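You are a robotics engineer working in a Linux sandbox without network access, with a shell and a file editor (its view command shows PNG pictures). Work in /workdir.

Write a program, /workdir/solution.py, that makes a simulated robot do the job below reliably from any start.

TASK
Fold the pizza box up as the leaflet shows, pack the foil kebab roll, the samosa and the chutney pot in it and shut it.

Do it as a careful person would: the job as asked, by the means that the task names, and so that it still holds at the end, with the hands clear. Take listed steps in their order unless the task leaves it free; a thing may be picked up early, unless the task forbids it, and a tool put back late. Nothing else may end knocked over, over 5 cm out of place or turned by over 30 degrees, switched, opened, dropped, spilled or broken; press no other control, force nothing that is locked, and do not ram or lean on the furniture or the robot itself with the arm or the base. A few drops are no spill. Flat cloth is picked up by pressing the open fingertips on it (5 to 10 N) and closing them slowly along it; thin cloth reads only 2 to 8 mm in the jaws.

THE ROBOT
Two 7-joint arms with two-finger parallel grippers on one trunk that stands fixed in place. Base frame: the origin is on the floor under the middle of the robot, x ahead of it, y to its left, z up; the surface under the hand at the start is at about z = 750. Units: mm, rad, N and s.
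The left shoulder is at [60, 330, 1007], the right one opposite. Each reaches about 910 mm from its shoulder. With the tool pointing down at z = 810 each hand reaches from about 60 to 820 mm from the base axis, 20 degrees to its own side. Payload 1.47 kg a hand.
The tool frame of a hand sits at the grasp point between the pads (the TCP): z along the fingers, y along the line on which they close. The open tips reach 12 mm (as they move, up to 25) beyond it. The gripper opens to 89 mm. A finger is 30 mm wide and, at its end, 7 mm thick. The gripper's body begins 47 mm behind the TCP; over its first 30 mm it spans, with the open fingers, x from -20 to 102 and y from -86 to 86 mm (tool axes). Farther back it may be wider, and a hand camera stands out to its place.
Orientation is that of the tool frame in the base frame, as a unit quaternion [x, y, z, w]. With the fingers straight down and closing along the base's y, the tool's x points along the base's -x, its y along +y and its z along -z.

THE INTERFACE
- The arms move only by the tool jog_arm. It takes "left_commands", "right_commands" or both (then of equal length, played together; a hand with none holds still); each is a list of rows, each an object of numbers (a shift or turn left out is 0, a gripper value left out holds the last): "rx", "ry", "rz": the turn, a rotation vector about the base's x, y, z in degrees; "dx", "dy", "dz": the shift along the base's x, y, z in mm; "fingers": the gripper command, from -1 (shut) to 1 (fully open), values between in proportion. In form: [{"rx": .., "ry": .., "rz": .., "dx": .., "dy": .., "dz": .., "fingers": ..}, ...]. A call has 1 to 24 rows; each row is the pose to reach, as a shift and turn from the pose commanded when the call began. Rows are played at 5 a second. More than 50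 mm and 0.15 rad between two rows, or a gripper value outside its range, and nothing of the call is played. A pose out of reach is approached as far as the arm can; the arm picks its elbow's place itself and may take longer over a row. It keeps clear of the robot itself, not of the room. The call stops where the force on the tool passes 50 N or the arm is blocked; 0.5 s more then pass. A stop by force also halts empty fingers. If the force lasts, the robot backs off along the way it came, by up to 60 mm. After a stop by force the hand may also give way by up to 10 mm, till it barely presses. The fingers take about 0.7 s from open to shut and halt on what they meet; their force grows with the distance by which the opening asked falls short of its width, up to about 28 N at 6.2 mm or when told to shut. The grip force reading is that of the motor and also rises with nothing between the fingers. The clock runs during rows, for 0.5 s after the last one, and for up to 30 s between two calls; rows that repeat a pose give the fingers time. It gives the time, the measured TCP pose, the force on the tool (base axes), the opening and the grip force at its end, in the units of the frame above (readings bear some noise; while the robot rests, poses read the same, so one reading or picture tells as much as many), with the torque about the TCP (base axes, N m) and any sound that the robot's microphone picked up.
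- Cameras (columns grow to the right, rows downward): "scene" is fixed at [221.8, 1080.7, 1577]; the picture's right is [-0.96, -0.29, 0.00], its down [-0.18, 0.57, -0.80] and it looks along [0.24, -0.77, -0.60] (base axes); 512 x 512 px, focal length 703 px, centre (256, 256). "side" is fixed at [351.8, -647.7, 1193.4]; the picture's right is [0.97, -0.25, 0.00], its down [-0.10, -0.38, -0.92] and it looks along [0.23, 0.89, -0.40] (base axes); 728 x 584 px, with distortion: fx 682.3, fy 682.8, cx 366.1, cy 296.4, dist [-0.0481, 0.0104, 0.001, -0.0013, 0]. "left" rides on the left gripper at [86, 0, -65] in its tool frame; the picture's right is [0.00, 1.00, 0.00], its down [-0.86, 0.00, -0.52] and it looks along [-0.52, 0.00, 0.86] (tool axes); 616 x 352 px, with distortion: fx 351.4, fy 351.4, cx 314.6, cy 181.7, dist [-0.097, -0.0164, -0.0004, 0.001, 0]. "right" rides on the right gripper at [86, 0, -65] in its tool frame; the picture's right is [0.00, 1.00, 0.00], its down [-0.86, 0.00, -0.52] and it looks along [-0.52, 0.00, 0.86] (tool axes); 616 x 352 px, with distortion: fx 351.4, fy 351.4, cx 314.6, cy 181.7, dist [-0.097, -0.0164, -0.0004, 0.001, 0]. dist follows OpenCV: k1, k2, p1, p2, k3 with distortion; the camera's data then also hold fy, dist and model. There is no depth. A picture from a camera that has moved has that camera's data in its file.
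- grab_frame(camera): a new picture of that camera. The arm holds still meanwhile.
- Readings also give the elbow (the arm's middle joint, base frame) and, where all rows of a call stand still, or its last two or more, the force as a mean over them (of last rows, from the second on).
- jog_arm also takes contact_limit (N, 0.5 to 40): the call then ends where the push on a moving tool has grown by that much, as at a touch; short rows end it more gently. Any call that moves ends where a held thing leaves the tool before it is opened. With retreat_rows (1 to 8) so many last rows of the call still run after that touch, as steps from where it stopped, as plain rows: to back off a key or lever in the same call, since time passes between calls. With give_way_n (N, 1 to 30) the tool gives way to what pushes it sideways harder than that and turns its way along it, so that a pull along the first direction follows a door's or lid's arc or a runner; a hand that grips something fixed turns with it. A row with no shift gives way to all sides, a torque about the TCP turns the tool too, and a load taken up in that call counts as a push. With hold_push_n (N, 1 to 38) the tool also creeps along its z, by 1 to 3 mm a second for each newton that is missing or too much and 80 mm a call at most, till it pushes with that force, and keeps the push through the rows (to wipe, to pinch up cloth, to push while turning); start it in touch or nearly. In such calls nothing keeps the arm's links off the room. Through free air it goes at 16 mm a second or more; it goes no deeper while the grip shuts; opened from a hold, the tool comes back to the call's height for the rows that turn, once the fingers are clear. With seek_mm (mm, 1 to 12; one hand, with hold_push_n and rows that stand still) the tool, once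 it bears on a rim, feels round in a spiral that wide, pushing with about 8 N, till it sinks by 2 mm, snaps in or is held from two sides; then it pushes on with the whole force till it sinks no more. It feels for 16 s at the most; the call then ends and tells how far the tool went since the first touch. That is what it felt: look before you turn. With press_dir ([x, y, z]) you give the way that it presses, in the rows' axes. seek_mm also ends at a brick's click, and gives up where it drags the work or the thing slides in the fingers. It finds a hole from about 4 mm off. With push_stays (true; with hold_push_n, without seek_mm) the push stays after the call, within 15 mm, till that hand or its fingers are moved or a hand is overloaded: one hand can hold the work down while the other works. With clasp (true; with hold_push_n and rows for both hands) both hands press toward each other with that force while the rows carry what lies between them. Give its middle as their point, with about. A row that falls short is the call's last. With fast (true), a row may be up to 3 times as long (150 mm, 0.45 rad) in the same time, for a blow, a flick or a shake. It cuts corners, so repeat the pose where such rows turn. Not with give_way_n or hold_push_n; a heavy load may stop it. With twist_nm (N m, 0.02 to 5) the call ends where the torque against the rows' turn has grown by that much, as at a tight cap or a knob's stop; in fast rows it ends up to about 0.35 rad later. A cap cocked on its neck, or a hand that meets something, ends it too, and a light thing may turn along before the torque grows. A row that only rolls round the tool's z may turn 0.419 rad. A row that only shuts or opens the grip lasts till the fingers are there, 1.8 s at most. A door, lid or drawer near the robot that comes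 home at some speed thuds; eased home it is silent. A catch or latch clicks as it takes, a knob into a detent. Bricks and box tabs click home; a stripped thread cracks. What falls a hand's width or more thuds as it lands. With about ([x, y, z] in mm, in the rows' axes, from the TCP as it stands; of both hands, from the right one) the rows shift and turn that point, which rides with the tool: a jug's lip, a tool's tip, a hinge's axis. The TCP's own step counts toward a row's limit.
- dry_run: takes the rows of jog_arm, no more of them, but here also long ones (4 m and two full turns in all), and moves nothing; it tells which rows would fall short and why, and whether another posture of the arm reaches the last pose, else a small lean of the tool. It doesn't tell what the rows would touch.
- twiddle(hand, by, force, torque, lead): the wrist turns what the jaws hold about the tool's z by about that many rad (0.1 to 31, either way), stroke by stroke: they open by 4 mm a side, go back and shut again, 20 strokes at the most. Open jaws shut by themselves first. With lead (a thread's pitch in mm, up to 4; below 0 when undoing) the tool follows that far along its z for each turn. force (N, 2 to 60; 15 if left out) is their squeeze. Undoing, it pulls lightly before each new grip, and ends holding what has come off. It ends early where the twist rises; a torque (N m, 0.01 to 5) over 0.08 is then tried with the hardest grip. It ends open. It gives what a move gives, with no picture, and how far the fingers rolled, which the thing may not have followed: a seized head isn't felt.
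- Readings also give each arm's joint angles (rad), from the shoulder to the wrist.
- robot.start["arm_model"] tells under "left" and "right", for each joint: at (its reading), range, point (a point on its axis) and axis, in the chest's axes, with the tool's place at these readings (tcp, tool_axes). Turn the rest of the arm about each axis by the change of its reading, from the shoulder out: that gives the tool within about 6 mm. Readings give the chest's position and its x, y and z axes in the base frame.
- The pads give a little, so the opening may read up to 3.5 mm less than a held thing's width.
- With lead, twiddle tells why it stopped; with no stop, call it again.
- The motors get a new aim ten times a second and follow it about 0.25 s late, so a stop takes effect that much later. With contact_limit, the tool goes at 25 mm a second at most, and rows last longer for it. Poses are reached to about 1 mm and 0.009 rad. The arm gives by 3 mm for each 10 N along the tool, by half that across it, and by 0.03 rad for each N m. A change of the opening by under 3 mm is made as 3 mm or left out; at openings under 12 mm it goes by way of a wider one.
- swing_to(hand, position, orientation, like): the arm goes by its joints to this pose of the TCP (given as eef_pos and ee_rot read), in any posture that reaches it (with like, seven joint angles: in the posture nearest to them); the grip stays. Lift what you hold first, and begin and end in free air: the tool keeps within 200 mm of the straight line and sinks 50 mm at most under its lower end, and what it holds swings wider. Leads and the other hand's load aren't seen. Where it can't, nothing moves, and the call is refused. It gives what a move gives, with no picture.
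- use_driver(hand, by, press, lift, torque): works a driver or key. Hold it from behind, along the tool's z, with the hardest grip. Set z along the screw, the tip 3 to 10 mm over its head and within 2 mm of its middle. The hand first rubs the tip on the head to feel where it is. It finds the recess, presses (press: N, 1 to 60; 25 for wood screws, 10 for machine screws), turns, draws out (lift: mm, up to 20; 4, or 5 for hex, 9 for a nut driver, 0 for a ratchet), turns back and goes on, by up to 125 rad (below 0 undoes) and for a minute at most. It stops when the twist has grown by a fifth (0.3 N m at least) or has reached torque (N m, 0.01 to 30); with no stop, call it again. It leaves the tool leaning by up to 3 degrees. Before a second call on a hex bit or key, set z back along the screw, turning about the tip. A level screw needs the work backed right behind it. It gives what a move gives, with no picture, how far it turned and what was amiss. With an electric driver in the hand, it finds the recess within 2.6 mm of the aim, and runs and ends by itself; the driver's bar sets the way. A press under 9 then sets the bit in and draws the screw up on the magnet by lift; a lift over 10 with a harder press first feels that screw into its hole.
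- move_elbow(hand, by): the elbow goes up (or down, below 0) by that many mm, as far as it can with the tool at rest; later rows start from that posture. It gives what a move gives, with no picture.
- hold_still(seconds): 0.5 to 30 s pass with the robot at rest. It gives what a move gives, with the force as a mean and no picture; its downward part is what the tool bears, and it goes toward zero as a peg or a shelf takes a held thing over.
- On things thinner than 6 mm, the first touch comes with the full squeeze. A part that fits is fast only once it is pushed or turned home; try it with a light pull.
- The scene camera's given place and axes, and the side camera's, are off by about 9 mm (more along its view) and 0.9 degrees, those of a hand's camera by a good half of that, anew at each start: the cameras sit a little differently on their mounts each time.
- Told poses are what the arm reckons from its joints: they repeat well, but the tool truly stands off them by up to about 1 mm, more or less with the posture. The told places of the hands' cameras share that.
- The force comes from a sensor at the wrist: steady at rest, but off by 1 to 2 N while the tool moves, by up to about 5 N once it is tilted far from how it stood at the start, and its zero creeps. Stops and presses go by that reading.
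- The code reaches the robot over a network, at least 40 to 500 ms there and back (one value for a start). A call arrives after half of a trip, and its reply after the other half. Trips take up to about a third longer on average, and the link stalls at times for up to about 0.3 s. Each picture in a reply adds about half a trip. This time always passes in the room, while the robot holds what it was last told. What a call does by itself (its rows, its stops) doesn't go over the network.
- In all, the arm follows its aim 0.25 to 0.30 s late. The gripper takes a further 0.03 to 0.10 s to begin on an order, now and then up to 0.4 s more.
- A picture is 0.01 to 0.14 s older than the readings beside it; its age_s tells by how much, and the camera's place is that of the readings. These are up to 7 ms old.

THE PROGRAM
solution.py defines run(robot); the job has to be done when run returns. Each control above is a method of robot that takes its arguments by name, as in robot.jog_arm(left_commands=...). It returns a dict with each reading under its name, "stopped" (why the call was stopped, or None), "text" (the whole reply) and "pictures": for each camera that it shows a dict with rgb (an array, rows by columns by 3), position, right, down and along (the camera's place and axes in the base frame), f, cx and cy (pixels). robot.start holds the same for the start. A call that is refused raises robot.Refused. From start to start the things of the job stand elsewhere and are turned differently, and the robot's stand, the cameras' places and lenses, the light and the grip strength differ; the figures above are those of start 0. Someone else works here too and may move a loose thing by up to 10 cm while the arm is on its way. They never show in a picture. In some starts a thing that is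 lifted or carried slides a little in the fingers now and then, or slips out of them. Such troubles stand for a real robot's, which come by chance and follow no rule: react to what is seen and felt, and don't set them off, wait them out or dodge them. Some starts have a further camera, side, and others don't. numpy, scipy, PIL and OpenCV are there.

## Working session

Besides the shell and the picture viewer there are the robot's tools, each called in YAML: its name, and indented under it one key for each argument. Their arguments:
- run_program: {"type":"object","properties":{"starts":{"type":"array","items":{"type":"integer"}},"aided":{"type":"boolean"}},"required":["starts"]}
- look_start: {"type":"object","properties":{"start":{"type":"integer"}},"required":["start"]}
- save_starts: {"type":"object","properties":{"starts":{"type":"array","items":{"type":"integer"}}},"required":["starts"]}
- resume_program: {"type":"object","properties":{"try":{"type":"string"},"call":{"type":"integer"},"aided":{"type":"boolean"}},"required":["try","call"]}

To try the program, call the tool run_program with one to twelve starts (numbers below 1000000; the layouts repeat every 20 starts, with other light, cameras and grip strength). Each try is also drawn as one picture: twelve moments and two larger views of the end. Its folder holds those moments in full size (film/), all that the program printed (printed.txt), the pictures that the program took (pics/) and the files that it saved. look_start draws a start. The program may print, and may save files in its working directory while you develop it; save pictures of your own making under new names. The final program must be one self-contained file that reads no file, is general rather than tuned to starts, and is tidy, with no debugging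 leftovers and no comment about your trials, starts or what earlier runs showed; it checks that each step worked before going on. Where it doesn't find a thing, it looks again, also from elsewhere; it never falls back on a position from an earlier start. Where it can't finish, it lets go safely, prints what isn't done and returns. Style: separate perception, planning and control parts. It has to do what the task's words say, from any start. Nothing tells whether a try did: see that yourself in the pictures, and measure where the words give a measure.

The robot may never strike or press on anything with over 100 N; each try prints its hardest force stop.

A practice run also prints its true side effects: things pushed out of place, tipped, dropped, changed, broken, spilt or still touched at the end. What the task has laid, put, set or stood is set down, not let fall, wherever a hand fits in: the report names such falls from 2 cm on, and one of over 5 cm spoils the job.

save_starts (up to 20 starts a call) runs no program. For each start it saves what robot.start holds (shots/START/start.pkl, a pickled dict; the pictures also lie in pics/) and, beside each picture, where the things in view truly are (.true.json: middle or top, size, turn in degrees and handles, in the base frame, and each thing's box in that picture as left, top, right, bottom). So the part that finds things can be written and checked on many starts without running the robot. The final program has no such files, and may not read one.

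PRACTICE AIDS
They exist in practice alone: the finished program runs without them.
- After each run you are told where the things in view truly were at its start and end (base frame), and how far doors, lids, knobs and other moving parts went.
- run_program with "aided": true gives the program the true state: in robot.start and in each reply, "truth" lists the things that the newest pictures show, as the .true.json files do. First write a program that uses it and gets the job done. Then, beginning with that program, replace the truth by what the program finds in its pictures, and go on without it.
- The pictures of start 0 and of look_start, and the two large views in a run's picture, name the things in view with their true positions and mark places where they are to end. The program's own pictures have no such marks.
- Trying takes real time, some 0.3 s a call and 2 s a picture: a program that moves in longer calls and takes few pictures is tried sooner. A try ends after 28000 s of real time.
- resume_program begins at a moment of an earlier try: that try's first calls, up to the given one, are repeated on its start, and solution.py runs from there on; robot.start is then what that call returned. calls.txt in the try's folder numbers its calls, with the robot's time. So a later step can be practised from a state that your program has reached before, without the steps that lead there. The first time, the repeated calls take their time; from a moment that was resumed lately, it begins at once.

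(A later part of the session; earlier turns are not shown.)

```bash
cd /workdir; ls; wc -l src/*.py; md5sum final_c.py
```

```text
__pycache__
build.py
dev_base.py
dev_flap.py
dev_full.py
dev_load.py
dev_tail.py
e1.py
e2.py
e3.py
e4.py
ed.py
exp.py
exp_028.py
exp_043.py
final_a.py
final_b.py
final_c.py
kin.py
lg.sh
mc_old.pkl
mkset.py
mkx.py
mky.py
mont.py
p.py
p1.py
p2.py
pics
plan20.py
runs
shots
sm.sh
solution.py
src
src_b
start0
t.py
t10.py
t11.py
t12.py
t13.py
t14.py
t15.py
t16.py
t17.py
t18.py
t19.py
t2.py
t20.py
t21.py
t22.py
t23.py
t24.py
t25.py
t26.py
t27.py
t28.py
t29.py
t3.py
t30.py
t31.py
t32.py
t33.py
t34.pkl
t34.py
t35.py
t36.py
t37.py
t38.pkl
t38.py
t4.py
t5.py
t6.py
t7.py
t8.py
t9.py
util.py
v
v.png
   95 src/10_geometry.py
  242 src/20_models.py
  245 src/30_perception.py
  166 src/35_table.py
  372 src/40_planning.py
  188 src/50_control.py
  107 src/52_watch.py
  306 src/55_skills.py
  419 src/60_job.py
 2140 total
58867d531a9ed746d469ff0daaac93c3  final_c.py
```

```bash
cd /workdir; cat src/40_planning.py
```

```text
# ======================================================================================
# Planning
# ======================================================================================

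HOVER, FOOD_HOVER = 170.0, 150.0      # the fingertips' heights for looks at the box and at a food
NO_SHIFT = np.zeros((1, 3))


@dataclass
class Spot:
    """A place for a hand's fingertips in the box's frame; edge picks a side of the blade."""
    hand: str
    tip: tuple
    heading: float
    lean: float = 0.0
    edge: float = 0.0

    def pose(self, box, gap=0.0):
        axes = pointing_down(box.yaw + self.heading, self.lean)
        return tcp_for(box.at(self.tip), axes, gap, self.edge), axes

    def at_height(self, height):
        return replace(self, tip=(*self.tip[:2], height))


def pin_spot(hand, x, y, lean=25):
    """Where a hand pins the card down, leaning to its own side to leave the other hand room."""
    return Spot(hand, (x, y, CARD), 90 * SIDE[hand], lean, BLADE)


@dataclass
class Fold:
    """A flap that one hand folds, at a place along its crease, while the other pins the card.

    The pin pushes toward the flap by `brace` of its force. Card springs back, so the flap is
    folded to `over` in order to stay at about `rest`; that hand then leans away from the pin.
    """
    name: str
    along: float
    pin: Spot
    brace: float
    over: float
    rest: float
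    lean: float = 0.0

    @property
    def panel(self):
        return PANELS[self.name]

    @property
    def crease(self):
        outward = np.abs(self.panel.outward)
        return self.panel.crease * outward + (X + Y - outward) * self.along

    def spot(self, outward, height=0.0):
        tip = self.crease + outward * self.panel.outward + height * UP
        return Spot(OTHER[self.pin.hand], tip, bearing(*self.panel.outward[:2]), edge=-BLADE)

    def pairs(self):
        """Where the two hands are together: over the card, at the flap's end, and with the flap folded over."""
        length = self.panel.length
        start, end = self.spot(length + 6), self.spot((length - 7) * cos(self.over), (length - 7) * sin(self.over))
        return [(self.pin.at_height(HOVER), start.at_height(HOVER)), (self.pin, start),
                (self.pin, replace(end, lean=self.lean))]


def side_fold(side, hand):
    """The fold of a side wall while this hand pins the base."""
    return Fold(f"{side} side", -5 * SIDE[hand], pin_spot(hand, 40 * SIDE[side], 5 * SIDE[hand]), 0.27, 159, 93, 10)


# The wings are left leaning outward: pressing on the side walls, they are what keeps the lid shut.
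LID_FLAPS = (Fold("right wing", 260, pin_spot("right", -15, 245), 0.28, 98, 49),
             Fold("flap", 0, pin_spot("right", 0, 225), 0.28, 168, 100),
             Fold("left wing", 260, pin_spot("right", 15, 245), 0.28, 98, 49))
END_PINS = {"back": pin_spot("right", 0, -30, 20), "front": pin_spot("left", 0, 20, 18)}
FRONT = Fold("front wall", 0, END_PINS["front"], 0.2, 90, 90)
FAR_PIN = pin_spot("left", 0, 60, 22)      # leaves room for wide open jaws at the front
FRONT_PANELS, FRONT_LENGTH = ("front wall", "wall top", "inner wall"), 111.0
LID_PIN = pin_spot("right", -20, 10, 8)
# Stretches of the lid's way over: the back wall's fold, the lid's, and the fingers' place along the lid.
# As the lid comes upright they bear down along it, which keeps the loose tray from sliding.
SHUTTING = (((38, 0, 140), (50, 0, 140), (60, 0, 140), (67, 2, 139), (74, 4, 138)),
            ((80, 7, 137), (86, 11, 136), (91, 16, 135.5), (94, 23, 135.5)),
            ((93, 33, 135.5), (92, 45, 135.5)),
            ((91, 58, 135.5), (90, 70, 135.5), (90, 79, 135.5)))
CLASP_END = SHUTTING[-1][-1]


def ear_spot(side, end, angle, clear=0.0):
    """Where a finger stands against the outer face of an ear that is turned by this angle."""
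    along, outward = vec(-sin(angle), cos(angle)), vec(cos(angle), sin(angle))
    x, y = vec(94, EAR_HINGE) + 34 * along + (np.abs(outward) @ (14, BLADE) + CARD / 2 + clear) * outward
    sx, sy = -SIDE[side], 1 if end == "back" else -1
    return Spot(OTHER[END_PINS[end].hand], (sx * x, sy * y, 20), 90 * sy)


def wall_spot(side, height=20.0):
    """Where the left hand grips a side wall."""
    return Spot("left", (-SIDE[side] * SIDE_HINGE, 0, height), -90)


def lid_point(back, lid, along, under):
    """A point along the lid and off its inner face, in the box's frame."""
    hinge = vec(0, END_HINGE + (LID_HINGE - END_HINGE) * cos(back), CARD / 2 + (LID_HINGE - END_HINGE) * sin(back))
    return hinge + turn(X, back + lid) @ vec(0, along, under)


def wing_spot(back, out=0.0, off=0.0):
    """Where the left hand holds the right wing as the back wall stands at this angle."""
    lean = back - 38
    tip = lid_point(back, 0, 95, 20.5) + out * X - off * pointing_down(-90, lean)[:, 2]
    return Spot("left", tip + 86 * X, -90, lean)


def clasp_spot(hand, back, lid, along, half_width=85.5, lift=0.0):
    """Where a finger bears on its wing from outside: the left hand's on the far one."""
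    tip = lid_point(back, lid, along, 15) + vec(SIDE[hand] * half_width, 0, lift)
    return Spot(hand, tip, 0 if hand == "left" else 180, 12, -BLADE)


# The outermost places of the two hands together in each stage of the work.
TRAY_WORK = [(FRONT.pin, FRONT.spot(FRONT_LENGTH + 6)),
             *((pin, ear_spot(side, end, angle, 8))
               for side in HANDS for end, pin in END_PINS.items() for angle in (-60, 30))]
LID_WORK = [*(pair for fold in LID_FLAPS for pair in fold.pairs()), (LID_PIN, wing_spot(0)), (LID_PIN, wing_spot(76))]
CLASP_WORK = [tuple(clasp_spot(hand, *place) for hand in HANDS)
              for place in ((26, 0, 140, 128, 70), SHUTTING[1][-1], (*CLASP_END, 105))]


def over(value, limit, scale):
    return np.maximum(0, (value - limit) / scale) ** 2


@dataclass
class Grip:
    """A hand's hold on a food: the point on the table under the grip, and the tool's axes."""
    hand: str
    point: np.ndarray
    axes: np.ndarray

    def pose(self, gap, lift=0.0, back=0.0):
        """The pose with the lower finger just over the table, lifted, and drawn back along the fingers."""
        low = 3.5 + np.abs(self.axes[2, :2]) @ (BLADE, gap / 2 + 7)
        middle = self.point + UP * (FOOD_HEIGHT / 2 + lift)
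        tip = middle + self.axes[:, 2] * ((low - FOOD_HEIGHT / 2) / self.axes[2, 2] - back)
        return tcp_for(tip, self.axes, gap), self.axes

    def hover(self, gap):
        return self.pose(gap, lift=FOOD_HOVER - 55, back=55)


def solid(box, foods):
    """A search tree of points on the box and on the foods, and of all that lies under them."""
    points = np.vstack([box.cloud(), *(food.cloud() for food in foods)])
    layers = [points[points[:, 2] - drop > TABLE + 8] - drop * UP for drop in range(0, 240, 8)]
    return cKDTree(np.unique(np.round(np.vstack(layers) / 4), axis=0) * 4)


class Planner:
    """Chooses where on the table the box is worked on, and how the foods are gripped."""

    # The least distances between the middles of the two arms' links: upper arm (0), forearm (1), wrist (2).
    APART = {(0, 2): 184, (2, 0): 184, (1, 2): 128, (2, 1): 128, (2, 2): 98}

    def __init__(self, arms, table, shunned=()):
        self.arms, self.table = arms, table
        self.shunned = shunned      # places of the box at which an arm did not get to its work

    def free(self, points):
        return self.table.chart.read(self.table.to_things, points)

    def stretch(self, hand, position, axes):
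        """The cost of a tool pose at the edge of the arm's reach or close to an arm's foot."""
        away = position - 247 * axes[:, 2] - self.arms[hand].shoulder
        axial = away @ axes[:, 2]
        wrist = np.hypot(axial, np.sqrt((away ** 2).sum(-1) - axial ** 2) - 76)
        cost = over(wrist, 580, 40) + over(wrist, 625, 4) + over(-wrist, -210, 20)
        for part, arm in itertools.product((vec(110, 0, -76), vec(0, 0, -150)), self.arms.values()):
            cost += over(-np.linalg.norm((position + axes @ part - arm.shoulder)[..., :2], axis=-1), -165, 20)
        return cost

    def card_cost(self, box, shifts=NO_SHIFT):
        """The cost of the box, moved by each of the shifts, touching things or leaving the table."""
        points = box.cloud()[::3]
        free = self.free(points[points[:, 2] < TABLE + 60] + shifts[:, None]).min(1)
        nearest = box.at(PANELS["base"].corners)[:, 0].min() + shifts[:, 0]
        return over(-free, -18, 7) + over(-free, -6, 1) + over(self.table.edge + 12, nearest, 5)

    def place_cost(self, box, work, shifts=NO_SHIFT):
        """The cost of doing the work with the box moved by each of the shifts, but for the arms' postures."""
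        cost = self.card_cost(box, shifts) + (box.yaw / 30) ** 2 + over(box.x + shifts[:, 0], self.table.edge + 110, 50)
        for place in self.shunned:
            cost += over(-np.linalg.norm(box.origin + shifts - place.origin, axis=1), -45, 12)
        reach, crowd, overhang = [], [], [0 * cost]
        for spot in itertools.chain(*work):
            position, axes = spot.pose(box)
            reach.append(self.stretch(spot.hand, position + shifts, axes))
            if spot.tip[2] < 45:
                crowd.append(over(-self.free(position + 24 * axes[:, 2] + shifts), -38, 8))
                camera = position + axes @ vec(92, 0, -62) + shifts
                overhang.append(over(-self.table.chart.read(self.table.to_clutter, camera), -80, 80))
        return cost + np.max(reach, 0) + np.max(crowd + [0 * cost], 0) + np.sum(overhang, 0)

    def pair_cost(self, box, pair):
        """The cost of both hands at their spots at once: joints near their ends, arms near each other."""
        arms = [self.arms[spot.hand] for spot in pair]
        postures = [arm.posture(*spot.pose(box)) for arm, spot in zip(arms, pair)]
        if any(joints is None for joints in postures):
            return 30
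        first, second = map(Arm.links, arms, postures)
        apart = min(cdist(first[a], second[b]).min() - least for (a, b), least in self.APART.items())
        return over(-apart, 0, 5) + over(-min(map(Arm.room, arms, postures)), -0.3, 0.1)

    def cost(self, box, work):
        return self.place_cost(box, work)[0] + max(self.pair_cost(box, pair) for pair in work)

    def place(self, box, work):
        """The box at the best place for some work; where it is, if that is nearly as good."""
        shifts, yaws = block(self.table.edge + np.arange(100, 220, 8), np.arange(-260, 300, 8), [0]), range(0, 25, 4)
        places = np.vstack([shifts + (0, 0, yaw) for yaw in yaws])
        bounds = np.hstack([self.place_cost(replace(box, x=0, y=0, yaw=yaw), work, shifts) for yaw in yaws])
        best, least = box, self.cost(box, work) - 0.6
        for _ in range(30):
            if bounds.min() >= least:
                break
            place = places[bounds.argmin()]
            moved = Box(*place, box.folds)
            cost = self.cost(moved, work)
            if cost < least:
                best, least = moved, cost
            bounds[np.linalg.norm((places - place) * [1, 1, 5], axis=1) < 22] = np.inf
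        return best

    def first_fold(self, box):
        """The side that is best folded where the blank lies, and the hands for it; after a mishap, the next best."""
        folds = sorted((side_fold(side, hand) for side in HANDS for hand in HANDS),
                       key=lambda fold: self.cost(box, fold.pairs()) + 1.5 * (fold.name == "right side"))
        return folds[len(self.shunned) % len(folds)]

    def route(self, box, goal):
        """Places of the box on a way to the goal that keeps it clear of the things."""
        start, end = vec(box.x, box.y, box.yaw), vec(goal.x, goal.y, goal.yaw)

        def way(via):
            return [Box(*place, box.folds) for a, b in ((start, via), (via, end)) for place in np.linspace(a, b, 6)[1:]]

        def cost(via):
            near = sum(self.card_cost(place)[0] for place in way(via))
            return near + 0.02 * (norm((via - start) * [1, 1, 4]) + norm((end - via) * [1, 1, 4]))

        vias = [start + (end - start) * shares + aside
                for shares in block((0, 0.5, 1), (0, 0.5, 1), (0, 0.5, 1)) for aside in (0, 40 * Y)]
        return way(min(vias, key=cost))

    def grip_cost(self, grip, gap, obstacles, lift=0.0):
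        position, axes = grip.pose(gap, lift)
        points = position + hand_points(gap) @ axes.T
        clearance = obstacles.query(points, distance_upper_bound=20)[0].min()
        clutter = self.table.chart.read(self.table.to_clutter, points).min()
        return (self.stretch(grip.hand, position, axes) / 3 + over(-clearance, -12, 4) + over(-clutter, -25, 20)
                + (axes[2, 1] / 0.22) ** 2 + (axes[2, 0] / 0.6) ** 2)

    def joint_cost(self, hand, poses):
        """The cost of joints near their ends as an arm goes from pose to pose without a change of posture."""
        arm = self.arms[hand]
        postures = [arm.posture(*poses[0])]
        for pose in poses[1:]:
            postures.append(None if postures[-1] is None else arm.solve(*pose, postures[0][2]))
        if postures[-1] is None or np.abs(np.diff(postures, axis=0)).max() > 2.6:
            return 30
        return over(-min(map(arm.room, postures)), -0.35, 0.15)

    def grips(self, food, lean_step=4):
        """The ways to grip a food, with the hand upright or leaning toward the robot."""
        for hand, heading in itertools.product(HANDS, food.yaw + np.arange(0, 360, food.kind.grip_step)):
            across = turn(UP, heading)[:, 1]
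            spread = (food.outline() - food.centre) @ across
            point = food.centre + across * (spread.min() + spread.max()) / 2
            yield Grip(hand, point, pointing_down(heading))
            ways = X, food.centre - self.arms[hand].shoulder
            for lean, way in itertools.product(range(lean_step, 33, lean_step), ways):
                yield Grip(hand, point, turn(np.cross(way, UP), lean) @ pointing_down(heading))

    def berth(self, kind, box, others):
        """The food's own place in the box, or the nearest one that the others leave free."""
        shifts = block(np.arange(-80, 81, 5), np.arange(-80, 81, 5), [0])
        places = [Food(kind, box.at(vec(*kind.berth, CARD) + shift), box.yaw + 90) for shift in shifts]
        taken = cKDTree(np.vstack([box.points("rim", ["base"])["base"], *(other.cloud() for other in others)])[:, :2])

        def cost(place):
            room = taken.query(place.spine()[:, :2])[0].min() - kind.width / 2
            return over(-room, -14, 4) + norm(box.local(place.centre)[:2] - kind.berth) / 25

        return min((place for place in places if place.lies_in(box)), key=cost).centre

    def carriage(self, take, put, box):
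        """The points over which a food is carried round the raised lid, and how high."""
        cloud = box.cloud()

        def height(way):
            path = np.vstack([np.linspace(a, b, 16) for a, b in zip(way, way[1:])])
            return cloud[cKDTree(path[:, :2]).query(cloud[:, :2])[0] < 60, 2].max() - TABLE + 18

        beside = [box.at((x, box.local(put.point)[1], 0)) for x in (-185, 185)]
        ways = [(take.point, via, put.point) for via in ((take.point + put.point) / 2, *beside)]
        way = min(ways, key=lambda way: height(way) + 0.05 * (norm(way[1] - way[0]) + norm(way[2] - way[1])))
        return [replace(take, point=way[0]), replace(take, point=way[1]), put], max(height(way), WALL + 21)

    def transfer(self, food, box, others, like=None):
        """The grip with which to take a food, and the one in which that sets it down in the box."""
        kind, obstacles = food.kind, solid(box, others)

        def take_cost(grip):
            changed = like is not None and (grip.hand != like.hand or norm(turn_between(grip.axes, like.axes)) > 0.28)
            return self.grip_cost(grip, kind.wide, obstacles) + 2 * changed

        takes = sorted(((take_cost(grip), grip) for grip in self.grips(food)), key=lambda pair: pair[0])
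        turns = wrap(box.yaw + 90 - food.yaw + np.arange(0, 360, 180 if kind.period == 180 else 30))
        berth = self.berth(kind, box, others)
        plans = []
        for (cost, take), angle in itertools.product(takes[:80], turns[np.abs(turns) <= 120]):
            spin = turn(UP, angle)
            put = Grip(take.hand, berth + spin @ (take.point - food.centre), spin @ take.axes)
            plans.append((cost + self.grip_cost(put, kind.width + 12, obstacles) + (angle / 110) ** 2, take, put))
        best, least = None, 30
        for cost, take, put in sorted(plans, key=lambda plan: plan[0]):
            if cost >= least:
                break
            cost += self.joint_cost(take.hand, [take.hover(kind.wide), take.pose(kind.wide),
                                                put.pose(kind.width, WALL + 21), put.pose(kind.width)])
            if cost < least:
                best, least = (take, put), cost
        if best is None:
            raise Setback(f"there is no way to grip the {kind.name}")
        return best

    def slide(self, food, box, others, anyway):
        """For a food that is hard to grip, or anyway: a fingertip's hold on its top, and a shift to more room."""
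        obstacles = solid(box, others)

        def ease(place):
            return min(self.grip_cost(grip, food.kind.wide, obstacles) for grip in self.grips(place, 8))

        def room(place):
            spine = place.spine() + 15 * UP
            nearest = np.minimum(obstacles.query(spine)[0], self.table.chart.read(self.table.to_clutter, spine))
            return nearest.min() - food.kind.width / 2

        # A food that seems to overlap something lies or leans on it, and may be slid across it.
        least_room = min(room(food) - 1, 8) if room(food) > -12 else -np.inf
        best, least = None, np.inf if anyway else ease(food) - 2.5
        for length, heading in itertools.product((20, 35, 50), range(0, 360, 30)):
            shift = length * turn(UP, heading)[:, 0]
            way = [replace(food, centre=food.centre + shift * k) for k in np.linspace(0.2, 1, 5)]
            if food.within_walls(box) and not way[-1].lies_in(box):
                continue
            if least > length / 50 and min(map(room, way)) > least_room:
                cost = ease(way[-1]) + length / 50
                if cost < least:
                    best, least = shift, cost
        if best is None:
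            return None

        def press_cost(grip):
            ends = [grip, replace(grip, point=grip.point + best)]
            return (max(self.grip_cost(end, 0, obstacles, FOOD_HEIGHT) for end in ends)
                    + self.joint_cost(grip.hand, [grip.hover(0), *(end.pose(0, FOOD_HEIGHT) for end in ends)]))

        return min((replace(grip, point=food.centre) for grip in self.grips(food, 8)), key=press_cost), best
```

```bash
cd /workdir; cat src/35_table.py; cat src/55_skills.py
```

```text
def median_of(layers):
    """The median over charts of several views, in which NaN stands for unseen."""
    return np.ma.median(np.ma.masked_invalid(layers), axis=0).filled(0)


def ramp(values, low, high):
    return np.clip((values - low) / (high - low), 0, 1)


def detail(image, fine, coarse):
    return cv2.GaussianBlur(image, (0, 0), fine) - cv2.GaussianBlur(image, (0, 0), coarse)


class Table:
    """Where the table ends toward the robot, and where things stand on it."""

    def __init__(self, views, box, foods):
        self.chart = chart = Chart((150, -600), (950, 800), 2.5)
        clear = [view.seen * (cv2.dilate(view.silhouette(box), np.ones((13, 13))) == 0) for view in views]
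        unseen = np.where([chart.of(view, mask) > 0.99 for view, mask in zip(views, clear)], 0, np.nan)

        def layers(images):
            return np.array([chart.of(view, np.float32(image)) for view, image in zip(views, images)]) + unseen

        warm, green = (median_of(layers([view.colour[..., k] for view in views])) for k in (0, 1))
        tint = cv2.GaussianBlur(np.hypot(warm, green), (0, 0), 1)
        self.edge = self.near_edge(np.where(np.isnan(unseen).all(0), 0, np.where(tint < 0.05, 1, -1)))
        # What stands up from the table lies elsewhere on its plane in each view; its veins do not.
        patterns = layers([detail(view.light, 1, 4) for view in views])
        parallax = cv2.GaussianBlur(median_of(np.abs(patterns - median_of(patterns))), (0, 0), 2.5)
        taken = ((tint > 0.22) | (parallax > 0.016)) & (chart.xy[..., 0] > self.edge + 20)
        taken = ndimage.binary_opening(taken, iterations=2)
        for food in foods:
            taken &= np.linalg.norm(chart.xy[..., None, :] - food.spine()[:, :2], axis=-1).min(-1) > 55
        patches = ndimage.label(taken)[0]
        taken &= np.bincount(patches.ravel())[patches] * chart.cell ** 2 > 250
        self.to_clutter = np.float32(ndimage.distance_transform_edt(~taken) * chart.cell)
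        for food in foods:
            taken |= inside(food.outline(), chart.xy)
        self.to_things = np.float32(ndimage.distance_transform_edt(~taken) * chart.cell)

    def near_edge(self, bare):
        """The x at which bare table sets in."""
        share = bare.sum(1) / np.maximum(np.abs(bare).sum(1), 40)
        rise = ndimage.correlate1d(share, np.r_[-np.ones(10), np.ones(10)], mode="nearest")
        return float(self.chart.xy[rise[:len(rise) // 2].argmax(), 0, 0])


def foil_look(chart, view, height):
    """Foil is grey and crinkled: unlike at an edge, its shade changes in every direction."""
    def blur(image, width):
        return cv2.GaussianBlur(image, (0, 0), width / chart.cell)

    clear = blur(chart.of(view, view.seen, height), 2) > 0.98
    x, y = np.gradient(blur(chart.of(view, view.light, height), 1.2), chart.cell) * clear
    xx, xy, yy = blur(x * x, 4), blur(x * y, 4), blur(y * y, 4)
    least, most = (np.sqrt(np.maximum((xx + yy) / 2 + sign * np.hypot((xx - yy) / 2, xy), 1e-9)) for sign in (-1, 1))
    tint = np.linalg.norm(blur(chart.of(view, view.colour, height), 2), axis=2)
    crinkled = ramp(least, 0.004, 0.016) * ramp(least / ndimage.maximum_filter(least, int(50 / chart.cell)), 0.1, 0.4)
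    return crinkled * ramp(least / most, 0.2, 0.4) * ramp(tint, 0.26, 0.16)


def pastry_look(chart, view, height):
    warm, green = chart.of(view, view.colour, height).transpose(2, 0, 1)
    return ramp(warm, 0.66, 0.84) * ramp(green, 0.1, 0.2)


def pot_look(chart, view, height):
    warm, green = chart.of(view, view.colour, height).transpose(2, 0, 1)
    return ramp(green - 0.5 * np.abs(warm), 0.06, 0.13) * ramp(warm, -0.15, -0.05)


def rounded(corners, radius):
    """The outline of a polygon grown by a radius."""
    rim = np.array([corner + radius * vec(cos(a), sin(a), 0) for corner in corners for a in range(0, 360, 15)])
    return rim[cv2.convexHull(np.float32(rim[:, :2]), returnPoints=False)[:, 0]]


@dataclass
class Kind:
    """A sort of food. It is gripped along its own y, where it has the given width."""
    name: str
    outline: np.ndarray
    width: float
    period: float       # the turn after which it looks the same
    grip_step: float    # the turn between two ways to grip it
    look: object
    look_height: float
    holds: tuple        # the openings at which the jaws may hold it, the gentlest first
    berth: tuple        # its place in the box

    @property
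    def wide(self):
        """The opening with which the jaws come down on it."""
        return self.width + 22

    @property
    def grip(self):
        return self.holds[0]


FOOD_HEIGHT = 29.0
KINDS = (
    Kind("foil kebab roll", rounded(block((-44, 44), (-9, 9), [0]), 9), width=36, period=180, grip_step=180,
         look=foil_look, look_height=24, holds=(30.5,), berth=(38, 20)),
    Kind("samosa", rounded([(-22, -12.7, 0), (22, -12.7, 0), (0, 25.4, 0)], 5.5), width=49, period=120, grip_step=60,
         look=pastry_look, look_height=14, holds=(45.8, 42.7), berth=(-35, 45)),
    Kind("chutney pot", rounded([(0, 0, 0)], 25.5), width=51, period=15, grip_step=30,
         look=pot_look, look_height=26, holds=(46,), berth=(-35, -25)),
)


@dataclass
class Food:
    kind: Kind
    centre: np.ndarray
    yaw: float
    score: float = 1.0

    def outline(self):
        return self.centre + self.kind.outline @ turn(UP, self.yaw).T

    def cloud(self):
        rim = along_outline(self.outline(), 6)[0]
        return np.vstack([rim, (rim + self.centre) / 2]) + UP * FOOD_HEIGHT

    def spine(self):
        half = max(0, np.ptp(self.kind.outline[:, 0]) - self.kind.width) / 2
        return self.centre + np.outer([-half, 0, half], turn(UP, self.yaw)[:, 0])

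    def within_walls(self, box):
        return bool(inside(PANELS["base"].corners, box.local(self.centre)))

    def lies_in(self, box):
        """Whether it is inside the box, and leaves the lid's wings and flap room to enter."""
        x, y, _ = box.local(self.outline()).T
        return np.abs(x).max() < 81 and -70 < y.min() and y.max() < 92


def find_food(kind, views, low, high, cell, table=None):
    """The place between two corners that looks most like the food, with bare surroundings.

    Of several views, three have to agree for a full score. A table's clutter is left out.
    """
    margin = 76
    chart = Chart(np.subtract(low, margin), np.add(high, margin), cell)
    seen = [chart.of(view, cv2.erode(view.seen, np.ones((5, 5))), kind.look_height) for view in views]
    look = sum(kind.look(chart, view, kind.look_height) * mask for view, mask in zip(views, seen))
    look = np.float32(look / np.maximum(sum(seen), min(len(views), 3)))
    if table:
        look *= table.chart.read(table.to_clutter, chart.xy) > 0
    reach = int(margin / cell) - 1
    best = Food(kind, vec(0, 0, TABLE), 0, -1)
    for yaw in np.arange(0, kind.period, 15 if kind.period <= 15 else 1.5 * cell):
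        body = np.zeros((2 * reach + 1,) * 2, np.uint8)
        corners = (kind.outline @ turn(UP, yaw).T)[:, 1::-1] / cell + reach
        cv2.fillConvexPoly(body, np.int32(np.round(corners * 8)), 1, shift=3)
        away = ndimage.distance_transform_edt(body == 0) * cell
        ring = (away > 2) & (away < 14)
        score = cv2.matchTemplate(look, np.float32(body / body.sum() - ring / ring.sum()), cv2.TM_CCORR)
        if score.max() > best.score:
            row, column = np.unravel_index(score.argmax(), score.shape)
            best = Food(kind, vec(*chart.xy[row + reach, column + reach], TABLE), float(yaw), float(score.max()))
    return best



class Finger:
    """A shut hand at work on the box, in a frame with x along its heading and z up from the table."""

    def __init__(self, rig, box, origin):
        self.rig, self.box, self.spot, self.hand = rig, box, origin, origin.hand
        self.origin, self.tool = origin.pose(box)
        self.frame = turn(UP, box.yaw + origin.heading)
        self.zero = np.zeros(3)

    @property
    def tip(self):
        return (self.rig.pose(self.hand)[0] - self.origin) @ self.frame

    @property
    def aim(self):
        return (self.rig.aim[self.hand][0] - self.origin) @ self.frame

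    @property
    def force(self):
        return (self.rig.force(self.hand) - self.zero) @ self.frame

    def pose_at(self, point):
        return self.origin + self.frame @ point, self.tool

    def go(self, *points, step=40):
        self.rig.move(self.hand, *map(self.pose_at, points), step=step)

    def lower(self, point):
        """Come down on a point from above, and take the force there for zero."""
        self.rig.lower(self.hand, self.pose_at(point))
        self.zero = self.rig.force(self.hand)

    def loading(self, force, angle):
        """The shift that brings the push on the end of a flap at this angle to the given force."""
        along = vec(cos(angle), 0, sin(angle))
        return -along * (force - self.force @ along) / 2.2 + Y * self.force[1] / 3

    def prise(self, end, radius, angles):
        """Lift a flat flap by friction on its end, so that it stays up a little, and get under it.

        Gives where the flap's end and the table were felt, less where they were expected.
        """
        self.go((end + 6, 0, -1), step=2)
        for _ in range(3):
            if self.force[2] > 2 or self.tip[2] < -1:
                break
            self.go(self.aim - 1.5 * UP)
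        floor = self.tip[2] if self.force[2] > 2 else 0.7      # beyond the table's edge, none is felt
        light = self.aim + UP * (floor - self.tip[2] + max(0, self.force[2]) / 3.3 + 0.4)
        self.go(light, (end - 3, 0, light[2]), step=2)
        for _ in range(4):
            if self.force[0] > 14:
                break
            shift = self.loading(18, 0)
            sink = 0.33 * (self.frame @ shift) @ self.rig.outward(self.hand)
            self.go(self.aim + shift + UP * (sink + (self.force[2] - 2) / 3), step=3)
        felt = self.tip[0]
        if abs(felt - end) > 7:
            raise Setback("the flap's end was not where it was seen")

        def push(angle):
            """The higher the flap's end, the less of a push it takes, and the sooner it snaps through."""
            return np.interp(angle, (12, 37), (22, 12))

        def arc_to(angle, force):
            now = np.degrees(np.arcsin(np.clip((self.tip[2] - floor) / radius, 0, 1)))
            unweight = UP * max(0, self.force[2]) / 3 * (now < 2)
            arc = radius * vec(cos(angle) - cos(now), 0, sin(angle) - sin(now))
            return self.aim + arc + self.loading(force, now) + unweight

        self.go(arc_to(5, push(5)), step=3.5)
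        for _ in range(5):
            if not 4 < self.force[0] < push(5) - 1:
                break
            self.go(self.aim + 1.5 * self.loading(push(5) + 1, 5), step=2)
        for angle in angles:
            self.go(arc_to(angle, push(angle)), step=3.5)
            if self.force[0] < 4 and angle < 25:
                raise Setback("the finger slipped off the flap's end")
            if self.force[0] < push(angle) / 2 and angle >= 25:
                break
        self.go(arc_to(17, 4), step=5)
        self.go((felt + 5, 0, self.tip[2]), (felt + 5, 0, floor + 1.5), (felt - 4, 0, floor + 1.5), step=6)
        return vec(felt - end, 0, floor)

    def reach_under(self, end):
        """Get under the end of a flap that has been lifted before."""
        self.go((end + 6, 0, 1.5), (end - 4, 0, 1.5), step=4)
        return np.zeros(3)

    def push_up(self, crease, length):
        """From under a flap's end, push it most of the way up; gives the force that this takes."""
        self.go(*(crease + vec(length * cos(a) + 1.5 * sin(a) - 4, 0, length * (sin(a) - sin(14)) + 1.5)
                  for a in (30, 45, 60)), step=5)
        return self.force[0]

    def push_over(self, crease, length, over, lean):
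        """With the hand leaning back, fold a flap on to an angle, dwell there and ease it back."""
        hinge, radius = crease + UP * CARD / 2, length - 7
        self.origin, self.tool = replace(self.spot, lean=lean).pose(self.box)

        def behind(angle):
            return hinge + turn(-Y, angle) @ vec(radius, 0, -CARD / 2)

        if over < 110:
            self.go(behind(over) - 3 * UP, step=9)
            self.go(behind(75) - 3 * UP, behind(45), behind(45) + 10 * X, step=7)
            return
        self.go(behind(90) - 3 * UP, *map(behind, (105, 120, 135)), step=9)
        for _ in range(14):
            arm = self.tip - hinge
            angle = bearing(arm[0], arm[2]) + 1.4
            if norm(self.force) > 24 or angle > over - 1:
                break
            along, _, onward = turn(-Y, angle).T
            outward = np.clip(self.force @ along / 3 + (radius - np.hypot(arm[0], arm[2])) / 2, -2, 2)
            ahead = np.clip(1.1 * (over - angle), 2, 5.5)
            self.go(self.aim + onward * ahead + along * outward + Y * self.force[1] / 3, step=3)
        self.rig.wait(2.5)
        self.go(*map(behind, (135, 120, 105)), step=8)
        self.go(behind(90), behind(75), step=2.5)
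        self.go(crease + vec(18, 0, length + 15))

    def stand_front_up(self, crease):
        """From under the inner wall's end, raise the front wall and tip the inner wall over it."""
        radius = FRONT_LENGTH - 6
        for angle in (16, 24, 33, 43, 55, 68, 82):
            if angle > 16:
                wanted = np.interp(angle, (20, 45, 70), (4.5, 3.5, 3))
                radius += np.clip(0.6 * (self.force[0] - wanted), -2, 3) * cos(angle)
            self.go(crease + vec(radius * cos(angle), 0, radius * sin(angle) - 13), step=6)
        self.go(*(crease + vec(-2 - 42 * sin(a), 0, 56 + 42 * cos(a)) for a in (30, 45, 60, 75)), step=6)
        if self.force[2] < 1.5:
            raise Setback("the front wall did not come up with the finger")


class WallRoller:
    """The right hand rolling the inner wall over the ears and working its tabs into their slots."""

    HAND = "right"

    def __init__(self, rig, box, zero):
        self.rig, self.box, self.zero = rig, box, zero

    def jaws(self, outer, inner, height, step=5, higher=0.0):
        """Put the fingertips' faces at two values of the box's y, at wish the inner one higher."""
        gap = np.hypot(inner - outer, higher)
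        axes = turn(self.box.axes[:, 0], bearing(inner - outer, higher)) @ pointing_down(self.box.yaw)
        middle = self.box.at((0, (outer + inner) / 2, height + higher / 2))
        self.rig.move(self.HAND, (tcp_for(middle, axes, gap), axes), step=step, gap=gap)

    def relax(self, down):
        """Give way to the forces on the shut jaws, but for a push down."""
        position, axes = self.rig.aim[self.HAND]
        give = (self.rig.force(self.HAND) - self.zero - down * UP) / (4, 4, 3)
        self.rig.play({self.HAND: [(position + give, axes)]}, 0)

    def rock(self, angles, finger, down):
        """Tilt the shut jaws, angle by angle, about the tip of the outer (-1) or inner (1) finger."""
        for angle in angles:
            position, axes = self.rig.aim[self.HAND]
            pivot = position + 25 * axes[:, 2] + finger * self.box.axes[:, 1] * self.rig.gap(self.HAND) / 2
            tilt = turn(self.box.axes[:, 0], angle)
            self.rig.play({self.HAND: [(pivot + tilt @ (position - pivot), tilt @ axes)]}, 0)
            self.relax(down)

    def roll_to(self, angle, outer):
        inner = -90 + 38 * sin(angle) - 1.5 * cos(angle)
        self.jaws(outer, inner, 56 + 38 * cos(angle) + 1.5 * sin(angle) - (6.4 if angle > 110 else 0))

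    def straddle(self):
        """With one finger on the inner wall, open the other behind the front wall."""
        self.jaws(-56.5, -56.5, 68, 40)
        self.jaws(-80, -56.5, 68, 40)
        self.jaws(-104, -54, 66, 40)
        self.roll_to(90, -104)
        self.roll_to(105, -102)

    def catch(self):
        """Straddle a wall that has been rolled before and has sprung back, and push it upright."""
        self.jaws(-146, -66, HOVER - 50, 40)
        self.jaws(-146, -66, 36, 12)
        self.jaws(-99, -25, 36)
        if norm(self.rig.force(self.HAND) - self.zero) > 9:
            raise Setback("the front wall would not come upright")
        self.jaws(-99, -27, 42, higher=24)
        self.jaws(-99, -54, 46, higher=17)
        self.jaws(-99, -54, 44)

    def roll(self):
        """Close the jaws on both walls, bearing the inner one down."""
        for angle, outer in ((120, -99), (135, -98.5), (150, -98), (165, -98), (175, -98)):
            self.roll_to(angle, outer)
        self.rig.set_gap(self.HAND, 0)
        if not 5 < self.rig.gap(self.HAND) < 27:
            raise Setback("the inner wall did not roll over")

    def latch(self):
        """Rock the tabs over the base and back until both have clicked home."""
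        clicks = self.rig.clicks
        for _ in range(3):
            self.relax(2)
        for _ in range(3):
            self.rock((4, 4, 4, -4, -4, -4), -1, 2)
            self.rig.wait(2)
            self.rock((-4, -4, -4, 4, 4, 4), 1, 6)
            if self.rig.clicks >= clicks + 2:
                break

    def press_home(self):
        """Let go and press the wall's top down with a finger; gives the height at which it ends."""
        self.rig.set_gap(self.HAND, 25)
        self.rig.shift(self.HAND, 50 * UP)
        self.rig.set_gap(self.HAND, 0)
        finger = Finger(self.rig, self.box, Spot(self.HAND, (0, -90, 0), 0))
        finger.lower((0, 0, 62))
        for _ in range(8):
            finger.go(finger.aim - 3.5 * UP)
            if finger.force[2] > 29:
                break
        height = finger.tip[2]
        finger.go((0, 0, 70), step=10)
        return height


class FoodHandler:
    """One hand taking a food up with a light squeeze, carrying it and setting it down."""

    FIRM, EMPTY = 2.0, 0.4      # the squeezes above which a hold is firm, and under which there is none
    BEAR = 3.5                  # the push on a food's top with which it is slid

    def __init__(self, rig, hand, kind):
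        self.rig, self.hand, self.kind = rig, hand, kind
        self.holds = list(kind.holds)

    def tighten(self):
        """Close the jaws until the hold is firm, but no farther than the food bears."""
        while self.holds and self.rig.squeeze(self.hand) < self.FIRM:
            self.rig.set_gap(self.hand, self.holds.pop(0))
        if self.rig.squeeze(self.hand) < self.EMPTY:
            self.rig.laden = False
            raise Setback(f"the {self.kind.name} is not in the fingers")

    def pick(self, take):
        rig, hand, wide = self.rig, self.hand, self.kind.wide
        rig.move(hand, take.pose(wide, back=55), gap=wide)
        rig.move(hand, take.pose(wide, back=5), step=6, contact_limit=4)
        rig.move(hand, take.pose(self.kind.grip), gap=self.kind.grip + 10)
        rig.set_gap(hand, self.holds.pop(0))
        self.tighten()
        rig.laden = True
        self.carry(take, 12, back=3, step=6)

    def carry(self, grip, lift, back=0.0, **options):
        """Move with the food, taking a firmer hold wherever it shifts in the fingers."""
        for _ in range(5):
            try:
                self.rig.move(self.hand, grip.pose(self.kind.grip, lift, back), **options)
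                return self.tighten()
            except Slip:
                self.rig.wait(0.5)
                self.tighten()
        raise Setback(f"the {self.kind.name} keeps slipping")

    def carry_along(self, grips, height):
        """Carry the food over the places of these grips."""
        for grip in grips:
            back = 0 if grip is grips[-1] else 15
            self.carry(grip, height + back * grip.axes[2, 2], back, step=25)

    def set_down(self, put):
        """Lower the food until it bears, let go and draw the hand out."""
        rig, hand = self.rig, self.hand
        self.carry(put, 16, step=12, contact_limit=4)
        zero = rig.force(hand)
        rig.laden = False
        for lift in np.arange(13.5, -2, -2.5):
            rig.move(hand, put.pose(self.kind.grip, lift))
            if (rig.force(hand) - zero)[2] > 1.8:
                break
        rig.set_gap(hand, self.kind.width + 12)
        rig.move(hand, put.pose(self.kind.grip, lift, back=40), step=12)
        rig.move(hand, put.hover(self.kind.grip))

    def slide(self, press, shift):
        """Slide the food with the shut fingertips on its top; one that stands on edge tips over flat."""
        rig, hand = self.rig, self.hand
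        highest = 2 * FOOD_HEIGHT + 8       # one food may lie on another
        rig.lower(hand, press.pose(0, highest))
        zero = rig.force(hand)

        def lack():
            return self.BEAR - (rig.force(hand) - zero)[2]

        for _ in np.arange(FOOD_HEIGHT - 12, highest, 1.5):
            if lack() < 1:
                break
            rig.shift(hand, -1.5 * UP)
        count = int(norm(shift) / 7) + 1
        for _ in range(count):
            rig.shift(hand, shift / count - UP * np.clip(lack() / 3.3, -1.5, 1), step=4)
            if norm(rig.force(hand) - zero) > 2 * self.BEAR:
                break
        rig.shift(hand, 40 * UP, step=10)
```

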